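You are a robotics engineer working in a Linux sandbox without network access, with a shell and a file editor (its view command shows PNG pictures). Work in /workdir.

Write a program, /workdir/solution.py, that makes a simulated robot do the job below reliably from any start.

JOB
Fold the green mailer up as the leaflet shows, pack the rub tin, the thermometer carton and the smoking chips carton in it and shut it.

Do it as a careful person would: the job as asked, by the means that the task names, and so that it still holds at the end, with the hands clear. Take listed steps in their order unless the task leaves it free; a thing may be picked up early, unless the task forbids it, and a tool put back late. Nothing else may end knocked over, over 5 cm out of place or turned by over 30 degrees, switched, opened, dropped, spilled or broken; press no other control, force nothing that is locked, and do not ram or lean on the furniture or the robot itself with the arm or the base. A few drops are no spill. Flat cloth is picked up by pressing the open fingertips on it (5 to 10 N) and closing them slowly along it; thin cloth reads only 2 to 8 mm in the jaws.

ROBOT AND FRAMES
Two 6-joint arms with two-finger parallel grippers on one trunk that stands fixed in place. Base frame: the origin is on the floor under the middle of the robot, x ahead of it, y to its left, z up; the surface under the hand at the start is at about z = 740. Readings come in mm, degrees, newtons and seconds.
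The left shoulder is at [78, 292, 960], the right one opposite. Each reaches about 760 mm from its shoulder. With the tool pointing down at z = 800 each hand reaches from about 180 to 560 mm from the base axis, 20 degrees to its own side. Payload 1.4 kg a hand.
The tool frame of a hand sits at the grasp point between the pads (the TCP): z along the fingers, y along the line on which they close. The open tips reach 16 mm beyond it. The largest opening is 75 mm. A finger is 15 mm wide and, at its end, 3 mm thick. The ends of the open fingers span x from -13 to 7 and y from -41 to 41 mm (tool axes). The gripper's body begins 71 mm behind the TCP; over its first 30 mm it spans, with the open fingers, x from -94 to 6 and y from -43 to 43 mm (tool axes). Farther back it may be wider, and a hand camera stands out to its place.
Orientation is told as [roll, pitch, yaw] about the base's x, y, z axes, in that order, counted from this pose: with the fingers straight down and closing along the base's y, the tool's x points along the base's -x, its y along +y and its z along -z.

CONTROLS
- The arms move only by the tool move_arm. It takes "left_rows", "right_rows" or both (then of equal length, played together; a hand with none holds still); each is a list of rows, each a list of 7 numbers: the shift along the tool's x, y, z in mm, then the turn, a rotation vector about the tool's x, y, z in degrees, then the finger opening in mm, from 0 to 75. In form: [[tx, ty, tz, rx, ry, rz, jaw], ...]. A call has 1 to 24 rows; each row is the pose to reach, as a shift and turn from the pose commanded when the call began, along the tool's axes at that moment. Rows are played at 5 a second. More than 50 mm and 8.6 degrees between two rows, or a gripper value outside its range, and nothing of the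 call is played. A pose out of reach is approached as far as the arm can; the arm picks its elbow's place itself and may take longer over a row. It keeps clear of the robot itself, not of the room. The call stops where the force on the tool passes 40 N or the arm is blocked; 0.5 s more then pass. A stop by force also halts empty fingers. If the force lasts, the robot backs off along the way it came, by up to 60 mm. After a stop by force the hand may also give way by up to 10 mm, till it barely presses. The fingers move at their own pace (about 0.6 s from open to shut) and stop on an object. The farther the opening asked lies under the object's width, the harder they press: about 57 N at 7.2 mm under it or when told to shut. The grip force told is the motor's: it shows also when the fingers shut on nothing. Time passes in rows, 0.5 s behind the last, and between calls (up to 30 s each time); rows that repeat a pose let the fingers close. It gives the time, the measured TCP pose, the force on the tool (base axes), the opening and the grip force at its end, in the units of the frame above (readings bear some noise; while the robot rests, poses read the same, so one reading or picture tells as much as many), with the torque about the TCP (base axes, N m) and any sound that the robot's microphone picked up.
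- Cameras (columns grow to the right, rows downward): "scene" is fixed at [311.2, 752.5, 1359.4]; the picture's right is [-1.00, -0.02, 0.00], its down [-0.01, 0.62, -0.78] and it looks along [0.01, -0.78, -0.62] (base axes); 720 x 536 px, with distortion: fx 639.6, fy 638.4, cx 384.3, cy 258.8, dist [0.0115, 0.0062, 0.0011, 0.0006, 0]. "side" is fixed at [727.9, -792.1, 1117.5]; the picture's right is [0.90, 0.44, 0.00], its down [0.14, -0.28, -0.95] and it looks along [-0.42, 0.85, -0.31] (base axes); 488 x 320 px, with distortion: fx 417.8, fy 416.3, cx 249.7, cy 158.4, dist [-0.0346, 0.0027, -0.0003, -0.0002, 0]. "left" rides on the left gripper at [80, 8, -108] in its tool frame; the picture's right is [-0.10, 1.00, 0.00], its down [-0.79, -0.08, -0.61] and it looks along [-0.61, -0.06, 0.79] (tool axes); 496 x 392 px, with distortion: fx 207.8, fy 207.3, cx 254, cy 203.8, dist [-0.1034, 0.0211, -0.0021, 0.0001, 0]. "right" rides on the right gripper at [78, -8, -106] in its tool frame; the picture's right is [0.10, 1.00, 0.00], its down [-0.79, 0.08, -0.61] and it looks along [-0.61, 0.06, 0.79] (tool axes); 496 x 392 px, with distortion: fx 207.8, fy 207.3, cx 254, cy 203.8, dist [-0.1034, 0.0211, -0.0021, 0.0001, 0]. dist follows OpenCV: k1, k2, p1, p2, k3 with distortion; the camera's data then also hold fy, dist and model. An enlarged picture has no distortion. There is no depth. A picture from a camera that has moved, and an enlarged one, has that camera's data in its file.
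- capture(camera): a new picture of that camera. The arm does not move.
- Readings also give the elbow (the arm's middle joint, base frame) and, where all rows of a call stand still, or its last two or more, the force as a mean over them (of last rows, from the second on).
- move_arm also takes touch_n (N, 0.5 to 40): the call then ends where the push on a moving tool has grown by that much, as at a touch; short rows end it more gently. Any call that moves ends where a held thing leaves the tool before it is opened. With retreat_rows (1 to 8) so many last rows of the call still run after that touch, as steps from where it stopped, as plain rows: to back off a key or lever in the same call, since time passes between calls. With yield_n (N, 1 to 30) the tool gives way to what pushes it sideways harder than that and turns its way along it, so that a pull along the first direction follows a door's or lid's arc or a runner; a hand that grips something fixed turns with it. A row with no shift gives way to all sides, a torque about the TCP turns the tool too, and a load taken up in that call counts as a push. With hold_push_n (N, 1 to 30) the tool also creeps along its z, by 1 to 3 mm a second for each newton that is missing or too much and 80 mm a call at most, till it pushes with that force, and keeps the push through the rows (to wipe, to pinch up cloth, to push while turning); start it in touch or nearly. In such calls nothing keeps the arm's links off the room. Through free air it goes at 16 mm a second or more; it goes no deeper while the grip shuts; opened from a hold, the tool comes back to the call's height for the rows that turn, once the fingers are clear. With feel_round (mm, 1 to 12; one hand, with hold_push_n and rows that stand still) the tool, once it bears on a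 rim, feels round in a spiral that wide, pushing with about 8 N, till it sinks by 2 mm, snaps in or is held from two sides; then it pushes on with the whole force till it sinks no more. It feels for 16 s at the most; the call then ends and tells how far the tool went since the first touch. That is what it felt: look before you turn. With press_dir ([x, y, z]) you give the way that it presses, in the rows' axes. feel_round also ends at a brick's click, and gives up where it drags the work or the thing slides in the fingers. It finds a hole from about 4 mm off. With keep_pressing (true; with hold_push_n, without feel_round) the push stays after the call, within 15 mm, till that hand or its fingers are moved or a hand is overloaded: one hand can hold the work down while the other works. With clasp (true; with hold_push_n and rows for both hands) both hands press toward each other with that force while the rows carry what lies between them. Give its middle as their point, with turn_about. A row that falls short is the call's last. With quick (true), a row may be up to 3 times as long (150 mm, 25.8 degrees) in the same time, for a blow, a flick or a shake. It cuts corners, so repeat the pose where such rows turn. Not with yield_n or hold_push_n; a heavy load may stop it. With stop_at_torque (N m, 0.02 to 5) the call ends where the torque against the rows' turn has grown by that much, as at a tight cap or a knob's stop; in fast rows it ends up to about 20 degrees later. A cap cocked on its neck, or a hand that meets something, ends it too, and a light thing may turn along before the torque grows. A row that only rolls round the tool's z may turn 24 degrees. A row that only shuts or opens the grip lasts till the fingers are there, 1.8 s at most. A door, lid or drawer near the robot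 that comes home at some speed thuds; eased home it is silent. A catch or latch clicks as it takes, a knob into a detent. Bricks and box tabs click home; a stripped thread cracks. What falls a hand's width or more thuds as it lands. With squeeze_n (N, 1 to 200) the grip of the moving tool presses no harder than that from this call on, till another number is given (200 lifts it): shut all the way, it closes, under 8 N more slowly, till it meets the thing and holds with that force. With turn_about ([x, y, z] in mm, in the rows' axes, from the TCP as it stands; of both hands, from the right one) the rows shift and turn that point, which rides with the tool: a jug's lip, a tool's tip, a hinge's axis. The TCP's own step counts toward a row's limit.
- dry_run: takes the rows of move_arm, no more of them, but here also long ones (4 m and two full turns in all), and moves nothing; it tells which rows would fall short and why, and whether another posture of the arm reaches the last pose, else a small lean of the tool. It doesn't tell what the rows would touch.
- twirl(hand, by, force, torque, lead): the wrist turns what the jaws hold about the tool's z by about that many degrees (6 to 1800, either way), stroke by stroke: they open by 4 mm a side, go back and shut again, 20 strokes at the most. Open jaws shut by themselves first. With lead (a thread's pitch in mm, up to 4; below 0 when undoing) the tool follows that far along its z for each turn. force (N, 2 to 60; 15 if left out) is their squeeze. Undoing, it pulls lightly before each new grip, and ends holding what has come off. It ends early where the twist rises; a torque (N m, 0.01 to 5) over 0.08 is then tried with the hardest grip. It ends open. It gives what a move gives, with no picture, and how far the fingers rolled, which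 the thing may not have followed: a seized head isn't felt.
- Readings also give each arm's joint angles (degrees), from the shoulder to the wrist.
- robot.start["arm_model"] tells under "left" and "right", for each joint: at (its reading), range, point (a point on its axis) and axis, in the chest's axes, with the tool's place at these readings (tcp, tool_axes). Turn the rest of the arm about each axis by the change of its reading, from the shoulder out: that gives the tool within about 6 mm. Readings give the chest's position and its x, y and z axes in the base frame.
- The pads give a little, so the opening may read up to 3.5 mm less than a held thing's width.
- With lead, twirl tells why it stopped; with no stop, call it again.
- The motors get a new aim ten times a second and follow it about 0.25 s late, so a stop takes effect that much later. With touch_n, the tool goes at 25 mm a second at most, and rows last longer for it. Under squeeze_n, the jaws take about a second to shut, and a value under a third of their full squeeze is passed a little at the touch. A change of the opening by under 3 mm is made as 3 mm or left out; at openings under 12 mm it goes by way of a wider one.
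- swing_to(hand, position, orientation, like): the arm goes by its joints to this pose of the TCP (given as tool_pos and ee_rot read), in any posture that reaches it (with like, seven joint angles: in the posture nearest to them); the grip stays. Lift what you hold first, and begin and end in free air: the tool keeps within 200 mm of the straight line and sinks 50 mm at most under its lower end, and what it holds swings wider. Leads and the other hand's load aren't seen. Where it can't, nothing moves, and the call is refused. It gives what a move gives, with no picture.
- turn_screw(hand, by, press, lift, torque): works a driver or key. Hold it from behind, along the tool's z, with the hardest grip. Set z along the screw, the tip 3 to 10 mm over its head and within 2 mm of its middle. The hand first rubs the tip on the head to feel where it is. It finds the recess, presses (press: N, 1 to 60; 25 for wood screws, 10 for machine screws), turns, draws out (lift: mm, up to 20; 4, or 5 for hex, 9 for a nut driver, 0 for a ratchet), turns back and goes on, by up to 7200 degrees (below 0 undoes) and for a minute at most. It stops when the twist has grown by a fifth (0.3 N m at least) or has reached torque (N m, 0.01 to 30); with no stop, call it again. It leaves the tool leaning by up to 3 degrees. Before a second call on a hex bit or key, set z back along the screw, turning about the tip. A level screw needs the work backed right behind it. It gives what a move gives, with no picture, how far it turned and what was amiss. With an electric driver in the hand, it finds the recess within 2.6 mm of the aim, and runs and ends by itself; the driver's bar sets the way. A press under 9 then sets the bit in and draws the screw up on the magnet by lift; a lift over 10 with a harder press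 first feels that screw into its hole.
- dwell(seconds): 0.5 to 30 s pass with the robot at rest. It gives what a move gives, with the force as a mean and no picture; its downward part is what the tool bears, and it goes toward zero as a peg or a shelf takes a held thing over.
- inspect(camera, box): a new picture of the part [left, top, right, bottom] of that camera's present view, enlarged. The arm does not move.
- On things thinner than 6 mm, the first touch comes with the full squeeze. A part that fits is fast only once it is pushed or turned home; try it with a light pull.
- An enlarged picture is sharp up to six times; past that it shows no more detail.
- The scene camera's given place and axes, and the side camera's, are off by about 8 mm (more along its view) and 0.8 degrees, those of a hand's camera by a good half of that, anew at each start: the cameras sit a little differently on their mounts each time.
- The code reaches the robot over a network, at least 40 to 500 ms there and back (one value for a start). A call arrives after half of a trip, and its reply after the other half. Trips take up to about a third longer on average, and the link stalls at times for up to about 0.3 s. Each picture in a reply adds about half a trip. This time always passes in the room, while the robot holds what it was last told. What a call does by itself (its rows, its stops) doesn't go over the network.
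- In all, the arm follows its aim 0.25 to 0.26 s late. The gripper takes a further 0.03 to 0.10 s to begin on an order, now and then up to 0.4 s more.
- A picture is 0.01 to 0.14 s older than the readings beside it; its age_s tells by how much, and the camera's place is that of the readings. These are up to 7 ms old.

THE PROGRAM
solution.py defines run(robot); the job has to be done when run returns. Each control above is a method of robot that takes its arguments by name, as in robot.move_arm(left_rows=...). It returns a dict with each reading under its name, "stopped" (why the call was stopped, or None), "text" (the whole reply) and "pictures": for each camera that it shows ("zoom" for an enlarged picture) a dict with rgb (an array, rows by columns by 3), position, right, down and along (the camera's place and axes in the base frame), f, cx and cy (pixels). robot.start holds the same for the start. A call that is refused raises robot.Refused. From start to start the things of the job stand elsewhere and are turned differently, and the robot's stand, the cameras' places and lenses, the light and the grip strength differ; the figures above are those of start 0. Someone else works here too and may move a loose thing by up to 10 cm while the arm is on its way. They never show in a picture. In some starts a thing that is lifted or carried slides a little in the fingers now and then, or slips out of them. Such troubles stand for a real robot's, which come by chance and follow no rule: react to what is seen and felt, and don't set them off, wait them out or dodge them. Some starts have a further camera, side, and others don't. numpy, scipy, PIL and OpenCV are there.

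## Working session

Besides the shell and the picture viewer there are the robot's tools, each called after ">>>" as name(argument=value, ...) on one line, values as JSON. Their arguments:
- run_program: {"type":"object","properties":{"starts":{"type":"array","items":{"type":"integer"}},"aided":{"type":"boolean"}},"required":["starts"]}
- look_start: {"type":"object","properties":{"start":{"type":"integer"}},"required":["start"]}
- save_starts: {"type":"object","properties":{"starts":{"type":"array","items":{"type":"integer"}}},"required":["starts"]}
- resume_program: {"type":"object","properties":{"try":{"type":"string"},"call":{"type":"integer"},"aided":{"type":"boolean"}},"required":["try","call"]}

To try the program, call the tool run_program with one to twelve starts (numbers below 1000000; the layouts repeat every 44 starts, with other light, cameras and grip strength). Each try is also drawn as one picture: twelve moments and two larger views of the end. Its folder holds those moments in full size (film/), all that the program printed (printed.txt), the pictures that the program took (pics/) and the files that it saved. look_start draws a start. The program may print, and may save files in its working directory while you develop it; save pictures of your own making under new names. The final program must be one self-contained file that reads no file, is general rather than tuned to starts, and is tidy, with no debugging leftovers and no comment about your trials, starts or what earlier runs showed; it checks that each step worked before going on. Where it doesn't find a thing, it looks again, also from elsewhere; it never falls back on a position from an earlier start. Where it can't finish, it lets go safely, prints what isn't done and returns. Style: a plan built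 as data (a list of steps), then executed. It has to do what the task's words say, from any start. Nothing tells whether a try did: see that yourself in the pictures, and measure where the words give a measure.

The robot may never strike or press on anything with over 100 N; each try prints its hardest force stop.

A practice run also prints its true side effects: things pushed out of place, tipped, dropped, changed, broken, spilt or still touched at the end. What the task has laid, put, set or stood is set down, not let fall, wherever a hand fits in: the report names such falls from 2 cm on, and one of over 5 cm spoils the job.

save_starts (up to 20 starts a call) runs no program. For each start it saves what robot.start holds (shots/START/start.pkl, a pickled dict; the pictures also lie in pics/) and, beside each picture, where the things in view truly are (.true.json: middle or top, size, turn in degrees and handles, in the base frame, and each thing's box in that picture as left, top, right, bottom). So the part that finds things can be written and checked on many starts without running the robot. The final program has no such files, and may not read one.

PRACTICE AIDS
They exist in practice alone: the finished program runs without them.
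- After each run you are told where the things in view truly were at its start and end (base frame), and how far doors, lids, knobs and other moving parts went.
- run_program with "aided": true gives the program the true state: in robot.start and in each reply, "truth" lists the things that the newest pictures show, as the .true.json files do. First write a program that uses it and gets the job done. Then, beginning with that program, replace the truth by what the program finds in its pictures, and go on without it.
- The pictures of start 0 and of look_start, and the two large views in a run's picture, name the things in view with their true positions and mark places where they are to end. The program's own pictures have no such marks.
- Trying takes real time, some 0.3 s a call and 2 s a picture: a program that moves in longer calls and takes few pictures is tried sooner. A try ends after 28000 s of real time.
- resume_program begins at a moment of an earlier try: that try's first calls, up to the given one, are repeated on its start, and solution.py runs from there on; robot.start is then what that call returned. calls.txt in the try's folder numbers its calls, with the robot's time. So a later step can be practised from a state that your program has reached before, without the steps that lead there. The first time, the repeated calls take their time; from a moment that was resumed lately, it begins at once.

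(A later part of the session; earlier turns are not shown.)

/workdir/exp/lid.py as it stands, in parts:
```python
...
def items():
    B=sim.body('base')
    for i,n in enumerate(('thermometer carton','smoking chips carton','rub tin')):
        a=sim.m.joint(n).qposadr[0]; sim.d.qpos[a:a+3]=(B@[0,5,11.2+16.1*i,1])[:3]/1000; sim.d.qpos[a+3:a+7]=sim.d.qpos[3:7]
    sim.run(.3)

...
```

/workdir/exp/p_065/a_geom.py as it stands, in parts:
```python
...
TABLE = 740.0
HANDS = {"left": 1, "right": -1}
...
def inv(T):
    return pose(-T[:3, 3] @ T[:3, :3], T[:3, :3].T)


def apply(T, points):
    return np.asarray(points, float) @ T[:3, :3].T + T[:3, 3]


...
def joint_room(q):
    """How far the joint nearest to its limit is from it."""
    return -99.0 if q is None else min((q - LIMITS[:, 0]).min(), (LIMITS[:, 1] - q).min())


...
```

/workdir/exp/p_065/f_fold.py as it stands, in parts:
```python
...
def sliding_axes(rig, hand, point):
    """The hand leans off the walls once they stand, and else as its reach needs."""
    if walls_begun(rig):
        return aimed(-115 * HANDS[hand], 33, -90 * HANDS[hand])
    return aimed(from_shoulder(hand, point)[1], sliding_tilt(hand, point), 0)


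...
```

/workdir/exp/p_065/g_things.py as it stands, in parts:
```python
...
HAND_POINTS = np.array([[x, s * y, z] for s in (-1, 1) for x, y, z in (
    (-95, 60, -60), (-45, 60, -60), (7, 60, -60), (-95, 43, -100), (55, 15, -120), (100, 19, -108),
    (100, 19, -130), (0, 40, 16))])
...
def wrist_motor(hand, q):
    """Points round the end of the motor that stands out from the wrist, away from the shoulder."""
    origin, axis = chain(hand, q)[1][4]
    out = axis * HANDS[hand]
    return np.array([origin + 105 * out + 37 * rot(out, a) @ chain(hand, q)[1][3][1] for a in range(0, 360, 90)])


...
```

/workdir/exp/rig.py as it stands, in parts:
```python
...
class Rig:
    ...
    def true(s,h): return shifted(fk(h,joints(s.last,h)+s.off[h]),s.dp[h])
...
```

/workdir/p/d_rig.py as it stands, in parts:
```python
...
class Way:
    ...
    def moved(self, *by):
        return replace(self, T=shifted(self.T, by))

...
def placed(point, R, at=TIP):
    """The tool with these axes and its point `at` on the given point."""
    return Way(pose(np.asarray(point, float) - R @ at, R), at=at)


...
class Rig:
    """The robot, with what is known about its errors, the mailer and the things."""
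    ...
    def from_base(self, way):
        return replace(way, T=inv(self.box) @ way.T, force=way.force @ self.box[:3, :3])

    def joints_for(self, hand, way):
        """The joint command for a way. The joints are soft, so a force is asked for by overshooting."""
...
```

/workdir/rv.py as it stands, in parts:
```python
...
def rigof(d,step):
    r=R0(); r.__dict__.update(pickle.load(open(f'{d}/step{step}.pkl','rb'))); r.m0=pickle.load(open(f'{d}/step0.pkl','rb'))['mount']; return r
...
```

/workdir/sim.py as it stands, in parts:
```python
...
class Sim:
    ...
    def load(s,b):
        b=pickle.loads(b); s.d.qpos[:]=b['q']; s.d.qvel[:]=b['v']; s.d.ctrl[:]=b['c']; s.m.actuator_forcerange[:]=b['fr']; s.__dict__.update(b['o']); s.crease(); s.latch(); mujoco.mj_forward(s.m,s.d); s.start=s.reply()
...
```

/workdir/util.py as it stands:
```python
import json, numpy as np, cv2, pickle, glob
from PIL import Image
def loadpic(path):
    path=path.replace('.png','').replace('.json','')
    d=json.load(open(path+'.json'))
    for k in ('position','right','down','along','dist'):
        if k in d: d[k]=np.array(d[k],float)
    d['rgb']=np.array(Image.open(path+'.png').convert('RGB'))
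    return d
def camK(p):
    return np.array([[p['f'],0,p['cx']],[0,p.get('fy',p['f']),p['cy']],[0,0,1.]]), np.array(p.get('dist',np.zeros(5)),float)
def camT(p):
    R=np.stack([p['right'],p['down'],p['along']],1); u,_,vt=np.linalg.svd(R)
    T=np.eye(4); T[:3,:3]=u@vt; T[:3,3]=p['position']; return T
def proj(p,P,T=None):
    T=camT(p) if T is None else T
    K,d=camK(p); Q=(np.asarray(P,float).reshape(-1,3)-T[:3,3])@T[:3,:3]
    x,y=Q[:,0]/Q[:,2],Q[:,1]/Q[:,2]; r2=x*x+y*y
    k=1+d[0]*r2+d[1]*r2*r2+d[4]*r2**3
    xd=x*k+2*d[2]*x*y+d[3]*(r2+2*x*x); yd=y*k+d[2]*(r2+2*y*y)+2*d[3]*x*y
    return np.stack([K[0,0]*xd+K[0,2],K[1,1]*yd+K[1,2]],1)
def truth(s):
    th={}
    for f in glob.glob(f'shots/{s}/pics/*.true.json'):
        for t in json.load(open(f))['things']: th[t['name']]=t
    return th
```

```bash
cd /workdir && cat p/c_vision.py
```

```text
# ---------------------------------------------------------------- pictures

def sample(image, pixels):
    return ndimage.map_coordinates(image, [pixels[..., 1], pixels[..., 0]], order=1, mode="nearest")


def told_pose(picture):
    """The camera's pose as the picture's data give it."""
    u, _, vt = np.linalg.svd(np.stack([picture[k] for k in ("right", "down", "along")], 1))
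    return pose(picture["position"], u @ vt)


class View:
    """A picture with the camera's pose T. A fit may move T by slack (mm, degrees about pivot)."""

    def __init__(self, picture, T, slack, pivot, from_hand):
        self.rgb, self.T, self.slack, self.pivot, self.from_hand = picture["rgb"], T, slack, pivot, from_hand
        self.focal = np.array([picture["f"], picture.get("fy", picture["f"])], float)
        self.centre = np.array([picture["cx"], picture["cy"]], float)
        self.distortion = np.array(picture.get("dist", np.zeros(5)), float)
        self.smooth = cv2.GaussianBlur(self.rgb.astype(np.float32), (0, 0), 0.7)
        self.excess = self.smooth @ np.float32([-0.75, 1, -0.25])
        self.green = np.clip((self.excess / (self.smooth.mean(2) + 20) - 0.1) / 0.2, 0, 1)
        self.slope = np.gradient(cv2.GaussianBlur(self.green, (0, 0), 1.2))[::-1]
        light = self.smooth.max(2)
        self.dark = np.float32((light < 0.5 * np.percentile(light, 75)) & (self.green < 0.5))

    def project(self, points, T=None):
        local = apply(inv(self.T if T is None else T), points)
        x, y = (local[..., i] / np.maximum(local[..., 2], 1) for i in (0, 1))
        r2 = np.minimum(x * x + y * y, 4)
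        k1, k2, p1, p2, k3 = self.distortion
        gain = 1 + r2 * (k1 + r2 * (k2 + r2 * k3))
        bent = np.stack([x * gain + 2 * p1 * x * y + p2 * (r2 + 2 * x * x),
                         y * gain + 2 * p2 * x * y + p1 * (r2 + 2 * y * y)], -1)
        return bent * self.focal + self.centre

    def rays(self, pixels):
        """In the camera's frame, with unit depth."""
        bent = (np.reshape(pixels, (-1, 1, 2)) - self.centre) / self.focal
        flat = cv2.undistortPointsIter(bent, np.eye(3), self.distortion, None, None, (3, 30, 1e-9))
        return np.c_[flat[:, 0], np.ones(len(flat))]

    def cast(self, rays, height, T=None):
        """Where rays meet the level plane at this height."""
        T = self.T if T is None else T
        way = rays @ T[:3, :3].T
        return T[:3, 3] + way * ((height - T[2, 3]) / np.minimum(way[:, 2], -1e-3))[:, None]

    def within(self, pixels, border=3):
        return (pixels > border).all(-1) & (pixels < np.array(self.green.shape[::-1]) - 1 - border).all(-1)

    def edge_offset(self, pixels, normals):
        """How far along each normal the green ends, to a fraction of a pixel, and its contrast."""
        profile = sample(self.excess, pixels[:, None] + np.arange(-3, 3.1, 0.5)[:, None] * normals[:, None])
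        inside, outside = profile[:, :2].mean(1), profile[:, -2:].mean(1)
        share = (profile - outside[:, None]) / np.maximum(inside - outside, 1)[:, None]
        return 0.5 * np.clip(share, 0, 1).sum(1) - 3.25, inside - outside

    def nearest_edge(self, pixels, normals, reach):
        """Distance along each normal to the nearest edge of green that runs the same way."""
        steps = np.arange(-reach, reach + 0.1)
        path = pixels[:, None] + steps[:, None] * normals[:, None]
        gx, gy, green = (sample(image, path) for image in (*self.slope, self.green))
        fall = -(gx * normals[:, :1] + gy * normals[:, 1:])
        clear = (fall > np.maximum(0.07, 0.85 * np.hypot(gx, gy))) & self.within(path, 2)
        edge = (green[:, :-1] >= 0.5) & (green[:, 1:] < 0.5) & clear[:, 1:]
        coarse = steps[np.where(edge, np.abs(steps[:-1] + 0.5), 1e3).argmin(1)] + 0.5
        fine, contrast = self.edge_offset(pixels + coarse[:, None] * normals, normals)
        return coarse + fine, edge.any(1) & (contrast > 3)


def carried_by(name):
    return [] if name is None else [name] + carried_by(PANELS[name].parent)


_rims = [along_outline(np.array(panel.outline, float), 3.0) for panel in PANELS.values()]
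RIM_POINTS, RIM_NORMALS = (np.vstack(part) for part in zip(*_rims))
RIM_PANELS = np.concatenate([[name] * len(rim[0]) for name, rim in zip(PANELS, _rims)])
MOVED_BY = {hinge: np.array([hinge in carried_by(name) for name in RIM_PANELS]) for hinge in PANELS}


def meets_card(eye, points, folded):
    """Whether the rays from the eye through the points meet a panel."""
    met = np.zeros(len(points), bool)
    for name, F in folded.items():
        start, way = apply(inv(F), eye), (points - eye) @ F[:3, :3]
        depth = (3.0 * (start[2] > 1.5) - start[2]) / np.where(np.abs(way[:, 2]) < 1e-6, 1e-6, way[:, 2])
        corners = np.array(PANELS[name].outline, float)
        sides = np.roll(corners, -1, 0) - corners
        offset = (start[:2] + way[:, :2] * depth[:, None])[:, None] - corners
        met |= (depth > 0) & (sides[:, 0] * offset[..., 1] - sides[:, 1] * offset[..., 0] >= 0).all(1)
    return met


def silhouette(view, T, folded):
    """The rim points that outline the mailer for a camera at T in the box's frame.

    Gives their numbers, places, pixels, outward normals in the picture and weights.
    """
    F = np.array([folded[name] for name in RIM_PANELS])
    R, eye = F[:, :3, :3], T[:3, 3]
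    above = ((eye - F[:, :3, 3]) * R[:, :, 2]).sum(1) - 1.5
    points = np.einsum("nij,nj->ni", R, np.c_[RIM_POINTS, 3.0 * (above > 0)]) + F[:, :3, 3]
    normals = np.einsum("nij,nj->ni", R[:, :, :2], RIM_NORMALS)
    tangents = np.cross(R[:, :, 2], normals)
    aside = np.cross(tangents, points - eye)
    aside *= (np.sign((aside * normals).sum(1)) / (np.linalg.norm(aside, axis=1) + 1e-9))[:, None]
    local, pixels = apply(inv(T), points), view.project(points, T)
    distance = np.linalg.norm(local, axis=1)
    index = np.flatnonzero((local[:, 2] > np.maximum(15, np.hypot(*local.T[:2]) / 1.7))
                           & view.within(pixels) & (np.abs(above) > 0.1 * distance))
    for beyond in (1.5, 4):
        step = aside[index] * (beyond * distance[index] / view.focal[0])[:, None]
        index = index[~meets_card(eye, points[index] + step, folded)]
    points, pixels = points[index], pixels[index]
    run = view.project(points + tangents[index], T) - pixels
    scale = np.linalg.norm(run, axis=1) + 1e-9
    out = np.c_[run[:, 1], -run[:, 0]] / scale[:, None]
    out *= np.sign((out * (view.project(points + aside[index], T) - pixels)).sum(1))[:, None]
    return index, points, pixels, out, np.clip(scale, 0.2, 1.5)


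@dataclass
class Fit:
    box: np.ndarray
    angles: dict
    camera_moves: list
    matched: int  # rim points that lie on an edge of green
    missed: int  # rim points that do not, though a hand's camera has them in plain view

    @property
    def score(self):
        return self.matched - self.missed

    @property
    def sound(self):
        return self.matched > 80 and self.matched > 1.5 * self.missed


def fit_mailer(views, box, angles, free, slack):
    """Fits the mailer's place, the creases in free (name: spread) and the cameras' small errors."""
    first_camera = 3 + len(free)
    spread = np.r_[slack[0], slack[0], slack[1], list(free.values()),
                   [s for view in views for s in np.repeat(view.slack, 3)]]
    x = np.zeros(len(spread))

    def unpack():
        now = {**angles, **{name: angles.get(name, 0) + x[3 + i] for i, name in enumerate(free)}}
        moves = [twist(move) for move in x[first_camera:].reshape(-1, 6)]
        moves = [shifted(turned(D[:3, :3], view.pivot), D[:3, 3]) for D, view in zip(moves, views)]
        return box @ twist([x[0], x[1], 0, 0, 0, x[2]]), now, moves

    for scale in np.repeat([20, 12, 6, 3, 1.5, 0.8], 3):
        B, now, moves = unpack()
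        folded = frames(now)
        normal, slope, matched, missed = np.diag(spread ** -2.0), -x / spread ** 2, 0, 0
        for i, (view, move) in enumerate(zip(views, moves)):
            T = inv(B) @ move @ view.T
            index, points, pixels, out, weight = silhouette(view, T, folded)
            if len(index) < 5:
                continue
            error, found = view.nearest_edge(pixels, out, int(2.5 * scale + 2))
            matched += (found & (np.abs(error) < 1.3)).sum()
            if view.from_hand:
                hidden = sample(view.dark, pixels - 3 * out) + sample(view.dark, pixels + 3 * out) > 0
                missed += (~hidden & ~(found & (np.abs(error) < 3))).sum()
            gain = np.stack([((view.project(points + 0.1 * e, T) - pixels) * out).sum(1) / 0.1
                             for e in np.eye(3)], 1)
            J = np.zeros((len(index), len(x)))
            J[:, :2], J[:, 2] = gain[:, :2], np.radians(np.cross(points, gain)[:, 2])
            for column, name in enumerate(free, 3):
                panel = PANELS[name]
                F = folded[panel.parent]
                axis = F[:3, :3] @ [panel.outward[1], -panel.outward[0], 0]
                lever = points - apply(F, np.r_[panel.hinge, 1.5])
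                J[:, column] = MOVED_BY[name][index] * np.radians(np.cross(lever, gain) @ axis)
            gain = gain @ B[:3, :3].T
            column = first_camera + 6 * i
            J[:, column:column + 6] = -np.c_[gain, np.radians(np.cross(apply(B, points) - view.pivot, gain))]
            weight = found * weight / (1 + (error / scale) ** 2) ** 2 / max(scale, 1.6) ** 2
            normal += J.T @ (J * weight[:, None])
            slope += J.T @ (weight * error)
        x += np.linalg.solve(normal, slope)
    return Fit(*unpack(), int(matched), int(missed))


def search_mailer(views, box, angles, reach, turn):
    """The place within reach and turn of box at which the mailer best fills the green in the views."""
    folded = frames(angles)
    shifts = np.arange(-reach, reach + 1, 20.0)
    shifts = np.array([(x, y, 0) for x in shifts for y in shifts])
    yaws = np.arange(-turn, turn + 1, 10.0)
    scores = np.zeros((len(yaws), len(shifts)))
    every = slice(None, None, 13)
    flat_inside, flat_outside = (np.c_[RIM_POINTS + d * RIM_NORMALS, np.full(len(RIM_POINTS), 1.5)][every]
                                 for d in (-14, 14))
    F = np.array([folded[name] for name in RIM_PANELS[every]])
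    inside, outside = (np.einsum("nij,nj->ni", F[:, :3, :3], points) + F[:, :3, 3]
                       for points in (flat_inside, flat_outside))
    for view in views:
        bare = outside[~meets_card(apply(inv(box), view.T[:3, 3]), outside, folded)]
        for i, yaw in enumerate(yaws):
            for points, sign in ((inside, 1), (bare, -1)):
                pixels = view.project(apply(box, points @ rot("z", yaw).T) + shifts[:, None])
                scores[i] += sign * (sample(view.green, pixels) * view.within(pixels)).sum(1)
    i, j = np.unravel_index(scores.argmax(), scores.shape)
    return shifted(box @ pose([0, 0, 0], rot("z", yaws[i])), shifts[j])


BLANK_POINTS, BLANK_NORMALS = along_outline(BLANK, 1.0)


def locate_camera(view, T):
    """The camera's pose in the flat blank's frame, from the guess T; None if too little is seen."""
    mask = (view.green > 0.5).astype(np.uint8)
    outlines = [c[:, 0] for c in cv2.findContours(mask, cv2.RETR_EXTERNAL, cv2.CHAIN_APPROX_NONE)[0]
                if cv2.contourArea(c) > 1500]
    if not outlines:
        return None
    pixels = np.vstack(outlines).astype(float)
    pixels = pixels[view.within(pixels)]
    slope = np.gradient(cv2.GaussianBlur(mask.astype(np.float32), (0, 0), 2))[::-1]
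    out = -np.stack([sample(s, pixels) for s in slope], 1)
    out /= np.linalg.norm(out, axis=1, keepdims=True) + 1e-9
    offset, contrast = view.edge_offset(pixels, out)
    light = view.smooth.mean(2)
    keep = (sample(light, pixels + 5 * out) > 0.62 * sample(light, pixels - 4 * out)) & (contrast > 6)
    if keep.sum() < 300:
        return None
    pixels, out = (pixels + offset[:, None] * out)[keep], out[keep]
    rays = [view.rays(p) for p in (pixels, pixels + out, pixels + np.c_[-out[:, 1], out[:, 0]])]
    for scale in np.repeat([40, 20, 8, 3, 1.2, 0.7], 4):
        points, beyond, ahead = (view.cast(r, 3, T)[:, :2] for r in rays)
        normals = (ahead - points)[:, ::-1] * [1, -1]
        normals /= np.linalg.norm(normals, axis=1, keepdims=True) + 1e-9
        grain = ((beyond - points) * normals).sum(1)
        normals, grain = normals * np.sign(grain)[:, None], np.maximum(np.abs(grain), 1e-3)
        nearest = cKDTree(np.c_[BLANK_POINTS, BLANK_NORMALS * scale]).query(np.c_[points, normals * scale])[1]
        target, across = BLANK_POINTS[nearest], BLANK_NORMALS[nearest]
        use = ((np.linalg.norm(points - T[:2, 3], axis=1) < 650) & ((normals * across).sum(1) > 0.6)
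               & (np.linalg.norm(points - target, axis=1) < 3 * scale * np.maximum(grain, 1) + 1))

        def errors(x):
            moved = view.cast(rays[0][use], 3, T @ twist(x))[:, :2]
            return ((moved - target[use]) * across[use]).sum(1) / grain[use]

        error = errors(np.zeros(6))
        J = np.stack([(errors(1e-3 * e) - error) / 1e-3 for e in np.eye(6)], 1)
        weight = 1 / (1 + (error / scale) ** 2)
        damping = np.diag([1, 1, 1, 9, 9, 9]) * 0.02 * scale ** 2
        T = T @ twist(-np.linalg.solve(J.T @ (J * weight[:, None]) + damping, J.T @ (weight * error)))
    return T if (np.abs(error) < 1).sum() > 300 else None


def fingertip_pixels(expected, brightness):
    """The ends of the dark fingers near the expected pixels."""
    tips = []
    for corner in expected.astype(int) - 25:
        window = brightness[corner[1]:corner[1] + 65, corner[0]:corner[0] + 51]
        window = cv2.resize(window, None, fx=4, fy=4, interpolation=cv2.INTER_CUBIC)
        labels = ndimage.label(window < (np.percentile(window[-60:], 10) + np.median(window[:60])) / 2)[0]
        rows, columns = np.nonzero(labels == np.bincount(labels[-1], labels[-1] > 0).argmax())
        tips.append(corner - 0.5 + np.array([columns[rows < rows.min() + 6].mean() + 0.5, rows.min()]) / 4)
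    return np.array(tips)


def outlines_of(mask):
    return cv2.findContours(mask, cv2.RETR_EXTERNAL, cv2.CHAIN_APPROX_SIMPLE)[0]


def without_spurs(outline, shape):
    """What is left of a patch without the thin streaks, such as reflections, that hang on it."""
    patch = cv2.drawContours(np.zeros(shape, np.uint8), [outline], 0, 1, cv2.FILLED)
    depth = cv2.distanceTransform(patch, cv2.DIST_L2, 5)
    radius = 0.4 * depth.max()
    kept = patch & (cv2.distanceTransform(np.uint8(depth < radius), cv2.DIST_L2, 5) < 1.5 * radius)
    return outlines_of(kept) if kept.sum() < 0.98 * patch.sum() else ()


def blobs_of(view, thing):
    """Outlines of the patches of the thing's colour, for bold colour, for pale colour and for colour with glare."""
    brightness = view.smooth.mean(2)
    grey = (np.ptp(view.smooth, axis=2) < 0.3 * brightness) & (brightness > np.median(brightness))
    cast = np.median(view.smooth[grey], 0) if grey.sum() > 500 else np.ones(3)
    balanced = view.smooth * np.float32(cast.mean() / cast)
    hue, _, value = cv2.split(cv2.cvtColor(balanced, cv2.COLOR_RGB2HSV))
    colour = np.ptp(balanced, axis=2) / (value + 10) * (np.abs(wrapped(hue - thing.hue)) < thing.hue_spread)
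    masks = [colour > level for level in (0.55, 0.38, 0.24, 0.14)]
    for mask in masks + [masks[-1] | (value > 205)]:
        mask = cv2.morphologyEx(np.uint8(mask), cv2.MORPH_CLOSE, np.ones((5, 5)))
        mask = cv2.drawContours(mask, outlines_of(mask), -1, 1, cv2.FILLED)
        for outline in outlines_of(cv2.morphologyEx(mask, cv2.MORPH_OPEN, np.ones((3, 3)))):
            x, y, width, height = cv2.boundingRect(outline)
            if 120 < cv2.contourArea(outline) < 4 * masks[-1][y:y + height, x:x + width].sum():
                yield outline
                yield from without_spurs(outline, mask.shape)


COMPASS = np.array([cs(a) for a in range(0, 360, 10)]).T


def outline_errors(view, hull, corners):
    """By how many pixels a patch falls short of a body's corners, all round but where the picture ends."""
    local = apply(inv(view.T), corners)
    body, patch = local[:, :2] / np.maximum(local[:, 2:], 1) @ COMPASS, view.rays(hull)[:, :2] @ COMPASS
    errors = (body.max(0) - patch.max(0)) * view.focal[0] - 0.5
    return np.where(view.within(hull[patch.argmax(0)], 1), errors, np.minimum(errors, 0.05 * errors))


def find_thing(view, thing, floor=TABLE):
    """The thing lying level at this height: (how far off it may be, its pose), or None."""
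    found = []
    length, width, height = thing.size
    for outline in blobs_of(view, thing):
        hull = cv2.convexHull(outline)[:, 0].astype(np.float32)
        top = view.cast(view.rays(hull), floor + height / 2)
        (x, y), sides, yaw = cv2.minAreaRect(top[:, :2].astype(np.float32))
        if not (0.75 < max(sides) / length < 1.45 and 0.6 < min(sides) / width < 2 and 100 < x < 760
                and abs(y) < 560 and cv2.contourArea(outline) > 0.6 * cv2.contourArea(hull)):
            continue

        def place(p):
            return pose([p[0], p[1], floor], rot("z", p[2]))

        fit = least_squares(lambda p: outline_errors(view, hull, apply(place(p), thing.corners())),
                            [x, y, yaw + 90 * (sides[0] < sides[1])], loss="soft_l1")
        grain = np.linalg.norm(top.mean(0) - view.T[:3, 3]) / view.focal[0]
        misfit = np.sqrt(np.mean(fit.fun ** 2)) * grain + 1.5 * (not view.within(hull, 1).all())
        if misfit < 3 + grain:
            found.append((misfit + grain + view.slack[0] / 2, place(fit.x)))
    return min(found, key=lambda f: f[0], default=None)


def leaflet_distance(view, box):
    """The x of the nearest green picture of the leaflet, as if it lay on the table; None if unseen."""
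    rows, columns = np.nonzero(cv2.erode((view.green > 0.3).astype(np.uint8), np.ones((3, 3))))
    if not len(rows):
        return None
    points = view.cast(view.rays(np.c_[columns, rows]), TABLE)
    local = apply(inv(box), points)[:, :2]
    distance, nearest = cKDTree(BLANK_POINTS).query(local)
    off_blank = (distance > 30) & (((local - BLANK_POINTS[nearest]) * BLANK_NORMALS[nearest]).sum(1) > 0)
    ahead = points[off_blank & (points[:, 0] > 500) & (points[:, 0] < 1000) & (np.abs(points[:, 1]) < 420), 0]
    return np.sort(ahead)[5] if len(ahead) > 100 else None
```

```bash
cd /workdir && cut -c1-170 runs/066_start7/log.txt | awk '/^## 2 /,0' | head -70; cat tmp37.py; cat penv.py rv.py ed.py
```

```text
## 2 find the things t=23.4 {}
  things the -1,-10,-2 smo 4,-2,-2 rub 9,0,-1 {}
  leaflet 579,593,575,604,584,599 588.4312010834262
## 3 clear the blank's way t=31.0 {}
  things the -3,-12,-2 smo 2,-3,-2 rub 10,0,-1 {}
  near the 2.6 -4,-8,-2 {}
  gripped r 205,237,6 e 3,2,-1 F 0,0,1 w41 {}
  held 5,1,0 10 {the=438,-299,784,-89,1}
  down r 310,212,6 e -1,-3,0 F 0,-1,1 w41 {the=391,-394,749,-178,1}
  things the -6,-11,-1 smo 1,-3,-2 rub 10,0,-2 {}
## 4 bring the blank before the robot t=63.3 {}
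  look lrs 1304/54 e 1,-3,-2 d 0,-1,4 0,1,1 0,0,1 {}
  drag 6/5 0 6,4 l -149,-21,8 e -2,3,3 F 0,-1,-1 w0 r 30,99,7 e -2,-1,2 F 1,-1,-1 w0 {x=273 y=-3 yaw=-93}
  look lrs 1148/24 e 2,-1,-1 d 0,0,1 0,0,-2 -1,1,1 {}
  drag 3/2 0 5,4 l -112,20,6 e -1,-1,1 F 0,1,-1 w0 r 91,71,4 e -5,5,-1 F 0,1,-1 w0 {y=0 yaw=-90}
  look lrs 1165/25 e 2,-1,-1 d 0,-1,1 0,0,-2 -1,1,1 {}
## 5 clear the room for folding t=102.6 {}
  things the -7,-11,-1 smo 3,-3,-2 rub 10,0,-1 {}
  near smo 2.6 8,-7,-2 {}
  gripped l -215,219,6 e -1,-1,1 F 0,1,0 w53 {}
  held 2,2,0 10 {smo=491,215,783,136,1}
  down l -391,69,6 e 1,-4,0 F 0,0,1 w53 {smo=343,387,751,92,1}
  things the -7,-11,-2 smo 9,1,-2 rub 9,-1,-2 {smo=343,387,748,92,0}
## 6 start the back wall t=140.3 {}
  look lr 934/44 e 2,-2,-1 d 0,-1,4 0,1,0 bw=-0 l=-0 {}
  look rs 888/20 e 3,-3,-1 d 0,0,0 0,0,1 l=-1 bw=1 rlw=-0 {}
  look r 175/4 e 3,1,-1 d 0,0,-2 {}
  pinched r 73,177,-2 e 8,-5,-7 F 2,-1,25 w60 {rlw=30}
  look rs 890/20 e 3,-3,-1 d 0,0,0 1,0,1 l=-1 bw=1 rlw=9 {rlw=9}
  look r 245/13 e 0,-1,0 d 0,0,0 rlw=9 {}
  under r 101,184,17 e 2,2,3 F 1,2,0 w23 {rlw=16}
  gripped r 103,184,17 e 0,2,3 F 0,0,1 w2 {rlw=29}
  lifted r 103,116,118 e 0,2,1 F 0,2,1 w2 {x=266 bw=46 l=10 low=-2}
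  look rs 822/14 e 3,-3,-1 d 0,0,0 0,0,0 l=-0 bw=18 rlw=12 {bw=18 l=0 rlw=12 low=0}
  look rs 531/4 e 2,-1,-1 d 1,-1,-1 -1,2,0 bw=18 l=-0 tf=0 {}
  swung r 47,-33,178 e -1,8,5 F 0,-2,1 w0 {bw=114 l=7}
  look rs 674/16 e 2,-3,-1 d 0,0,0 -1,0,0 bw=52!114 l=1 tf=0 rlw=13 {l=1}
## 7 slide the blank on t=253.2 {}
  look lrs 1102/46 e 3,-2,-1 d 0,-1,4 0,1,0 0,1,0 bw=52!114 {}
  TROUBLE the hands do not reach the blank {}
## 7r slide the blank on t=263.5 {bw=51}
  look lrs 1281/58 e 4,-1,-1 d -1,-2,4 0,1,0 0,1,1 bw=52 {}
  TROUBLE the hands do not reach the blank {}
## 7rr slide the blank on t=263.5 {}
  look lrs 1280/60 e 4,-1,-1 d -1,-2,4 0,1,0 1,1,1 bw=52 {}
  TROUBLE the hands do not reach the blank {}
FAILED slide the blank on {x=267 yaw=-91 bw=51 rlw=12}
from rv import *
r=rigof('runs/065_start24',22); rig=Rig.__new__(Rig); rig.__dict__.update(r.__dict__); d='runs/065_start24'; v=viewof(r,d,'752_left')
res=[]
for X,Y,Z,tx,ty,spin in product((185,215),(-40,-10,20),(190,220,250),(-35,-45,-55),(0,12,24),(160,180)):
    way=placed([X,Y,Z],leaning(tx,ty,spin),HEEL); room=99
    for x,y,yaw in ((410,0,-90),(450,20,-98),(450,-20,-82),(410,20,-82),(410,-20,-98)):
        rig.box=on_table(x,y,yaw); room=min(room,*[joint_room(rig.joints_for(h,for_hand(h,way))) for h in HANDS])
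    if room<10: continue
    T=for_hand('left',way).T@r.mount['left']; n=[]
    for a in (0,25,52):
        idx,_,px,_,_=silhouette(v,T,frames({**r.angles,'tuck':a})); ok=px[:,1]<176; n.append(int((ok&(RIM_PANELS[idx]=='tuck')).sum())); rest=int((ok&(RIM_PANELS[idx]!='tuck')).sum())
    res.append((min(n)*3+rest,n,rest,int(room),(X,Y,Z,tx,ty,spin)))
res.sort(reverse=True)
for x in res[:12]: print(x)
from PIL import Image
ims=[]
for *_,(X,Y,Z,tx,ty,spin) in res[:3]:
    T=for_hand('left',placed([X,Y,Z],leaning(tx,ty,spin),HEEL)).T@r.mount['left']; im=v.rgb.copy()
    for a,c in ((0,(255,0,0)),(25,(255,255,0)),(52,(0,255,255))):
        for p in silhouette(v,T,frames({**r.angles,'tuck':a}))[2]: cv2.circle(im,tuple(np.int32(p)),0,c,-1)
    ims.append(im)
Image.fromarray(np.hstack(ims)).save('g.png')
import glob,re,json,time,pickle,sys
def source(dev=True,files=None):
    s=''.join(open(f).read() for f in sorted(glob.glob('/workdir/p/[a-h]_*.py')))
    return re.sub(r'(?m)^(\s*)#D ?',r'\1',s) if dev else re.sub(r'(?m)^ *#D.*\n','',s)
exec(compile(source(False),'prog','exec'))
np.set_printoptions(precision=1,suppress=True,linewidth=200)
from util import loadpic,truth
# offline views from a real run: rigof(dir,step), viewof(rig,dir,'319_right'), draw(view,box,angles,move)
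from penv import *
class R0: pass
def rigof(d,step):
    r=R0(); r.__dict__.update(pickle.load(open(f'{d}/step{step}.pkl','rb'))); r.m0=pickle.load(open(f'{d}/step0.pkl','rb'))['mount']; return r
def viewof(r,d,name):
    p=loadpic(f'{d}/pics/{name}'); cam=name.split('_')[1]
    if cam not in HANDS: return View(p,r.fixed[cam],r.fixed_slack[cam],r.box[:3,3],False)
    T=forward(cam,inverse(cam,told_pose(p)@inv(r.m0[cam]))+r.sag[cam]); return View(p,T@r.mount[cam],(2.5,.8),apply(T,TIP),True)
def draw(v,box,angles,move=np.eye(4),k=2):
    im=cv2.resize(v.rgb,None,fx=k,fy=k,interpolation=cv2.INTER_CUBIC); T=inv(box)@move@v.T
    index,points,pixels,out,w=silhouette(v,T,frames(angles)); e,f=v.nearest_edge(pixels,out,4)
    for p,ok in zip(pixels,f&(np.abs(e)<1.3)): cv2.circle(im,tuple(np.int32(np.round((p+.5)*k-.5))),1,(0,0,255) if ok else (255,0,0),-1)
    return im
def pics_at(d,t0,t1):
    import glob,os
    caps=[float(l.split()[1]) for l in open(d+'/calls.txt') if l.split()[-1]=='capture']
    fs=sorted((os.path.basename(f)[:-4] for f in glob.glob(d+'/pics/*.png')),key=lambda n:int(n.split('_')[0]))
    fs=[f for f in fs if not f.startswith('000')]
    assert len(fs)==len(caps),(len(fs),len(caps))
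    return [f for f,t in zip(fs,caps) if t0<=t<=t1]
# exec(open('/workdir/ed.py').read()) ; edit(f); sub(a,b); rep(a,b,new); save()
def edit(f):
    global s,F; F='/workdir/'+f; s=open(F).read()
def save(): open(F,'w').write(s)
def rep(a,b,new):
    global s
    i=s.index(a); j=s.index(b,i) if b else len(s); s=s[:i]+new+s[j:]
def sub(a,b):
    global s
    assert a in s,a; s=s.replace(a,b)
```

```bash
cd /workdir && cat > tmp40.py <<'E'
from rv import *
r=rigof('runs/066_start7',7); rig=Rig.__new__(Rig); rig.__dict__.update(dict(held=None),**r.__dict__)
for x in (200,220,240,260,280,300,340,400,460):
    out=[]
    for hand,s in HANDS.items():
        for y in (180,210,240):
            p=np.array([x,s*y,745.]); w=rig.from_base(placed(p,sliding_axes(rig,hand,p)))
            o=[]
            for up in (0,55,110):
                ww=w.moved(0,0,up); q=rig.joints_for(hand,ww)
                pts=np.vstack([apply(ww.T,HAND_POINTS),apply(inv(rig.box),wrist_motor(hand,q))]); P=apply(rig.box,pts)
                low=P[P[:,2]<TABLE+140]
                o.append((int(joint_room(q)),int(low[:,0].min()) if len(low) else 0))
            if hand=='right': out.append(o)
    print(x,out)
E
python3 tmp40.py; grep -h "leaflet" runs/06[3-6]_start*/log.txt | awk '{print $3}' | sort -n | cut -c1-5 | tr '\n' ' '; python3 - <<'E'
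import json,glob
for s in range(44):
    t=json.load(open(glob.glob(f'/workdir/shots/{s}/pics/*scene.true.json')[0]))
    th=t['things'] if isinstance(t,dict) else t
    o={x['name']:x for x in th}
    l=[x for x in th if 'leaflet' in x['name']]
    m=o.get('green mailer')
    print(s, [int(v) for v in l[0]['centre'][:2]] if l and 'centre' in l[0] else None, [int(v) for v in m['centre'][:2]], int(m['yaw']), end=' | ')
E
```

```text
200 [[(22, 158), (26, 158), (34, 161)], [(22, 158), (26, 158), (32, 161)], [(23, 158), (27, 158), (27, 161)]]
220 [[(27, 178), (31, 178), (37, 181)], [(27, 178), (31, 178), (32, 181)], [(27, 178), (28, 178), (27, 181)]]
240 [[(32, 198), (36, 198), (36, 201)], [(32, 198), (35, 198), (31, 201)], [(28, 198), (28, 198), (27, 201)]]
260 [[(37, 218), (40, 218), (35, 221)], [(36, 218), (36, 218), (31, 221)], [(28, 218), (28, 218), (27, 221)]]
280 [[(42, 238), (42, 238), (34, 241)], [(35, 238), (35, 238), (30, 241)], [(28, 238), (28, 238), (26, 241)]]
300 [[(41, 258), (41, 258), (32, 261)], [(34, 258), (34, 258), (29, 261)], [(27, 258), (27, 258), (25, 261)]]
340 [[(39, 298), (39, 298), (28, 301)], [(33, 298), (33, 298), (26, 301)], [(27, 298), (27, 298), (23, 301)]]
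400 [[(37, 358), (32, 358), (21, 361)], [(32, 358), (29, 358), (19, 361)], [(27, 358), (27, 358), (16, 361)]]
460 [[(29, 418), (21, 418), (11, 421)], [(27, 418), (19, 418), (9, 421)], [(25, 418), (16, 418), (6, 421)]]
588.4 623.3 624.2 632.3 632.6 648.3 667.4 673.1 683.9 707.6 710.6 715.5 749.4 766.8 767.7 769.5 800.5 828.6 838.1 845.6 0 None [237, -20] -95 | 1 None [424, -62] -173 | 2 None [379, -186] -87 | 3 None [305, -57] -110 | 4 None [239, -24] -92 | 5 None [408, -20] -106 | 6 None [299, -128] -100 | 7 None [278, -39] -107 | 8 None [340, 16] -67 | 9 None [403, -127] -66 | 10 None [321, 66] -118 | 11 None [235, 30] -94 | 12 None [333, 211] -126 | 13 None [292, -29] -78 | 14 None [256, -102] -100 | 15 None [332, -63] -109 | 16 None [384, 6] -92 | 17 None [414, 46] -68 | 18 None [239, 58] -84 | 19 None [453, 9] -97 | 20 None [420, -9] 91 | 21 None [467, 43] -144 | 22 None [248, -113] -98 | 23 None [471, -160] 88 | 24 None [549, -114] 69 | 25 None [225, -120] -91 | 26 None [360, 74] -95 | 27 None [400, 2] -159 | 28 None [431, -2] -108 | 29 None [479, -1] -139 | 30 None [414, 30] -35 | 31 None [276, -13] -113 | 32 None [485, -22] -145 | 33 None [307, 28] -63 | 34 None [307, 73] -72 | 35 None [547, -136] 109 | 36 None [415, -57] -122 | 37 None [407, -64] -104 | 38 None [402, -108] -91 | 39 None [298, -99] -70 | 40 None [295, -52] -71 | 41 None [397, -29] -113 | 42 None [370, 84] -69 | 43 None [275, 15] -118 | 
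```

```bash
cd /workdir && grep -n -B6 -A14 "no hand gets" runs/066_start17/log.txt | cut -c1-165; echo; grep -n -B8 -A8 "STOP" runs/066_start3/log.txt | cut -c1-200 | head -50; grep -c . runs/066_start3/calls.txt; grep -h "did not lock" runs/06[0-6]_start*/log.txt | cut -c1-40 | sort | uniq -c;  grep -h "^## 1[56]r" runs/06[0-6]_start*/log.txt | cut -c1-9 | sort | uniq -c; grep -h "^## 1[56] " runs/06[0-6]_start*/log.txt | cut -c1-6 | sort | uniq -c
```

```text
135-  near the 4.1 -1,-1,0 {the=440,-1,751,-126,0}
136-## 19 pack the smoking chips carton t=884.0 {}
137-  look lrss 1309/53 e -4,-3,0 d 0,0,1 1,0,1 -1,0,-2 -1,0,-1 bw=92 l=-0 {}
138-  look lrss 1114/6 e -4,-3,0 d 0,0,0 1,0,1 -1,0,0 -1,0,-1 bw=91 l=1 fw=89 {x=431 y=5 yaw=-90 the=439,8,751,-89,0}
139-  look lrss 1442/36 e -3,-1,1 d 0,-1,1 0,0,2 0,2,0 0,1,-1 bw=91 l=-1 fw=91 {x=429 yaw=-53 the=434,13,751,-52,0}
140-  near smo 3.1 10,-1,-1 {smo=700,320,748,-159,0}
141:  TROUBLE no hand gets at the smoking chips carton {}
142-## 19r pack the smoking chips carton t=943.6 {}
143-  look lrss 1323/27 e -3,-3,1 d 1,0,1 0,0,1 0,0,0 -1,0,0 bw=92 l=-0 {}
144-  near smo None None {}
145-  near smo 10.0 -226,-845,-83 {}
146-  things smo 0,-1,0 {}
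147-  near smo 3.0 9,-1,1 {}
148-  drag 5/4 0 4 l -134,418,26 e -3,11,8 F 0,-1,0 w0 {smo=666,361,748,-158,0}
149-  near smo 2.7 6,-3,0 {}
150-  near smo 4.2 6,-3,0 {}
151-  drag 5/4 0 3 l -189,412,24 e -3,10,7 F 0,-1,0 w0 {smo=631,400,748,-158,0}
152-  near smo 2.6 6,0,1 {}
153-  near smo 3.0 7,0,0 {}
154-  gripped l -185,407,8 e -1,1,5 F 0,1,1 w53 {smo=632,397,748,-158,0}
155-  held 3,-1,0 30 {smo=625,396,777,-158,2}

65-  look lrs 911/64 e -13,5,0 d 1,-1,2 0,0,-3 -3,0,-1 fw=1 bw=88!94 {}
66-## 11 start the front wall t=383.1 {}
67-  look lr 646/82 e -10,4,0 d 0,0,1 0,0,-1 bw=89!94 l=3 {}
68-  look rs 575/37 e -10,4,0 d 0,0,0 0,0,0 l=2 bw=89!94 fw=1 rfe=-0 {}
69-  look r 262/69 e -10,5,0 d 0,0,-3 {}
70-  pinched r 71,-82,-2 e 11,-2,-7 F 1,0,25 w50 {rfe=31}
71-  look rs 587/35 e -9,3,0 d 0,0,0 0,-1,1 l=3 bw=88!94 fw=2 rfe=9 {rfe=10}
72-  look r 333/74 e -10,6,0 d 0,0,1 rfe=10 {}
73:  STOP stopped in row 8 (right hand): the force on the tool passed its limit at 40 N (the readings are from after the stop); the commanded pose is now the measured one
74-  TROUBLE stopped in row 8 (right hand): the force on the tool passed its limit at 40 N (the readings are from after the stop); the commanded pose is now the measured one {rfe=16}
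75-## 11r start the front wall t=446.9 {rfe=12}
76-  look lr 648/72 e -10,5,1 d 0,0,2 0,0,-1 bw=89!94 l=2 {}
77-  look rs 587/32 e -10,5,1 d 0,0,0 -1,0,0 l=2 bw=88!94 fw=2 rfe=12 {}
78-  look r 335/71 e -8,6,1 d 0,0,1 rfe=13 {}
79-  under r 110,-78,19 e 3,4,5 F 1,0,3 w23 {rfe=18}
80-  gripped r 112,-79,18 e 1,3,4 F 2,-1,1 w2 {rfe=29}
81-  lifted r 113,-58,35 e 2,1,1 F 1,-5,2 w2 {fw=54}
--
116-  seat 25 r 83,-18,15 e 2,-10,-11 F 3,-1,24 w10 {}
117-## 16 roll the left side over t=824.0 {y=-6 riw=99}
118-  look lrs 960/25 e -10,6,1 d 1,-1,1 -1,0,-1 0,1,-2 fw=89 bw=90 l=4 {}
119-  look l 275/25 e -9,6,1 d 0,0,0 fw=89 bw=90 low=-1 lwt=1 liw=1 {x=442}
120-  tipped l -267,1,20 e -2,1,8 F -1,-2,0 w0 {tilt=8}
121-  roll 3 l -121,-5,129 e 6,0,7 F -1,-2,0 w14 {y=-8 tilt=0 liw=7 lwt=8 low=69}
122-  roll 7 l -43,-9,61 e -1,-4,-1 F -1,-2,0 w54 {liw=12 lwt=99 low=90 lbe=90}
123-   >> heard: click
124:  STOP stopped in row 11 (left hand): the held thing left the tool; the commanded pose is now the measured one
125-  roll 10 l -82,-8,16 e 4,-3,-3 F -1,-2,0 w14 {x=444 liw=99 lwt=81}
126-  seat 12 l -77,-11,12 e 4,-3,-4 F -1,1,11 w10 {}
127-## 17 straighten the back wall t=880.7 {}
128-  look lrs 897/14 e -10,5,1 d 1,0,0 0,0,0 -1,1,-2 fw=88 bw=88 l=6!1 {}
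129-## 18 pack the thermometer carton t=882.3 {}
130-  look lrss 1374/9 e -10,4,1 d 1,0,1 0,0,-1 -1,1,-2 -1,-1,-2 bw=88 l=7!1 {}
131-  look lrss 1740/40 e -9,3,1 d 0,-1,1 1,1,1 0,1,0 -1,-1,-1 bw=90 l=1 fw=91 {x=438 y=-6 yaw=-128}
132-  near the 2.7 -2,1,0 {}
796
      1   TROUBLE the left side did not lock {lb
      2   TROUBLE the right side did not lock {r
      7   TROUBLE the right side did not lock {x
      7   TROUBLE the right side did not lock {y
      3   TROUBLE the right side did not lock {}
     10 ## 15r ro
      5 ## 15rr r
      2 ## 16r ro
     29 ## 15 
     24 ## 16 
```

```bash
cd /workdir && for f in runs/06[0-6]_start*/log.txt; do n=$(grep -c "^## 15" $f); m=$(grep -c "^## 16" $f); [ $n -gt 0 ] && echo -n "$(echo $f | cut -d/ -f2 | sed s/_start/:/)=$n,$m "; done; echo; awk '$2>425 && $2<450' runs/066_start3/calls.txt | cut -c1-200; sed -n '/^## 11 /,/^## 11r/p' runs/066_start3/log.txt | tail -3 | cut -c1-100; sed -n 1,8p runs/066_start3/log.txt | cut -c1-250
```

```text
061:0=3,0 061:12=3,0 061:16=1,1 061:23=3,0 061:38=3,0 061:5=3,0 062:10=1,1 062:2=1,2 062:20=1,1 062:26=1,1 062:39=1,1 064:0=2,1 064:12=1,1 064:23=1,1 064:24=1,1 064:39=1,1 065:11=1,1 065:2=1,1 065:24=1,1 065:35=1,1 065:39=1,1 065:6=2,1 066:1=1,1 066:17=2,2 066:18=1,1 066:19=1,1 066:3=1,1 066:4=2,1 066:5=2,1 
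294 425.6 s move_arm
295 425.7 s capture
296 425.8 s capture
297 431.7 s move_arm
298 431.7 s capture
299 433.2 s move_arm
300 434.4 s move_arm
301 435.5 s move_arm
302 436.7 s move_arm
303 438.7 s move_arm
304 439.9 s move_arm
305 441.2 s move_arm
306 442.8 s move_arm
307 444.0 s move_arm
308 445.3 s move_arm
309 446.9 s move_arm
  STOP stopped in row 8 (right hand): the force on the tool passed its limit at 40 N (the readings a
  TROUBLE stopped in row 8 (right hand): the force on the tool passed its limit at 40 N (the reading
## 11r start the front wall t=446.9 {rfe=12}
## 0 find the mailer t=0.0 {x=305 y=-57 yaw=-110 the=449,-352,748,-106,0 smo=393,271,748,-56,0 rub=243,347,748,46,0}
  look all 1256/58 e -3,-2,0 d 4,3,15 0,-3,3 4,-1,8 {}
## 1 calibrate the arms t=2.0 {}
  cal 8 [-0.8 -7.5 0.2 -0.5 2.6 -1.6 6.4 1.5 -1.1 1.6 3.5 -3.4 0.4 0.1 -0.3 0.7 0.8 -0.1 2.9 0.4 -1.4 0.6 -3. 1.2 -0.1 0.1 -0.4] rms 0.74 3.2
  look scene 323/0 e -10,2,0 d -2,1,5 {}
  look side 423/0 e -10,2,0 d -13,-2,-4 {}
## 2 find the things t=20.7 {}
  things the -3,0,1 smo -14,8,0 rub -15,2,0 {}
```

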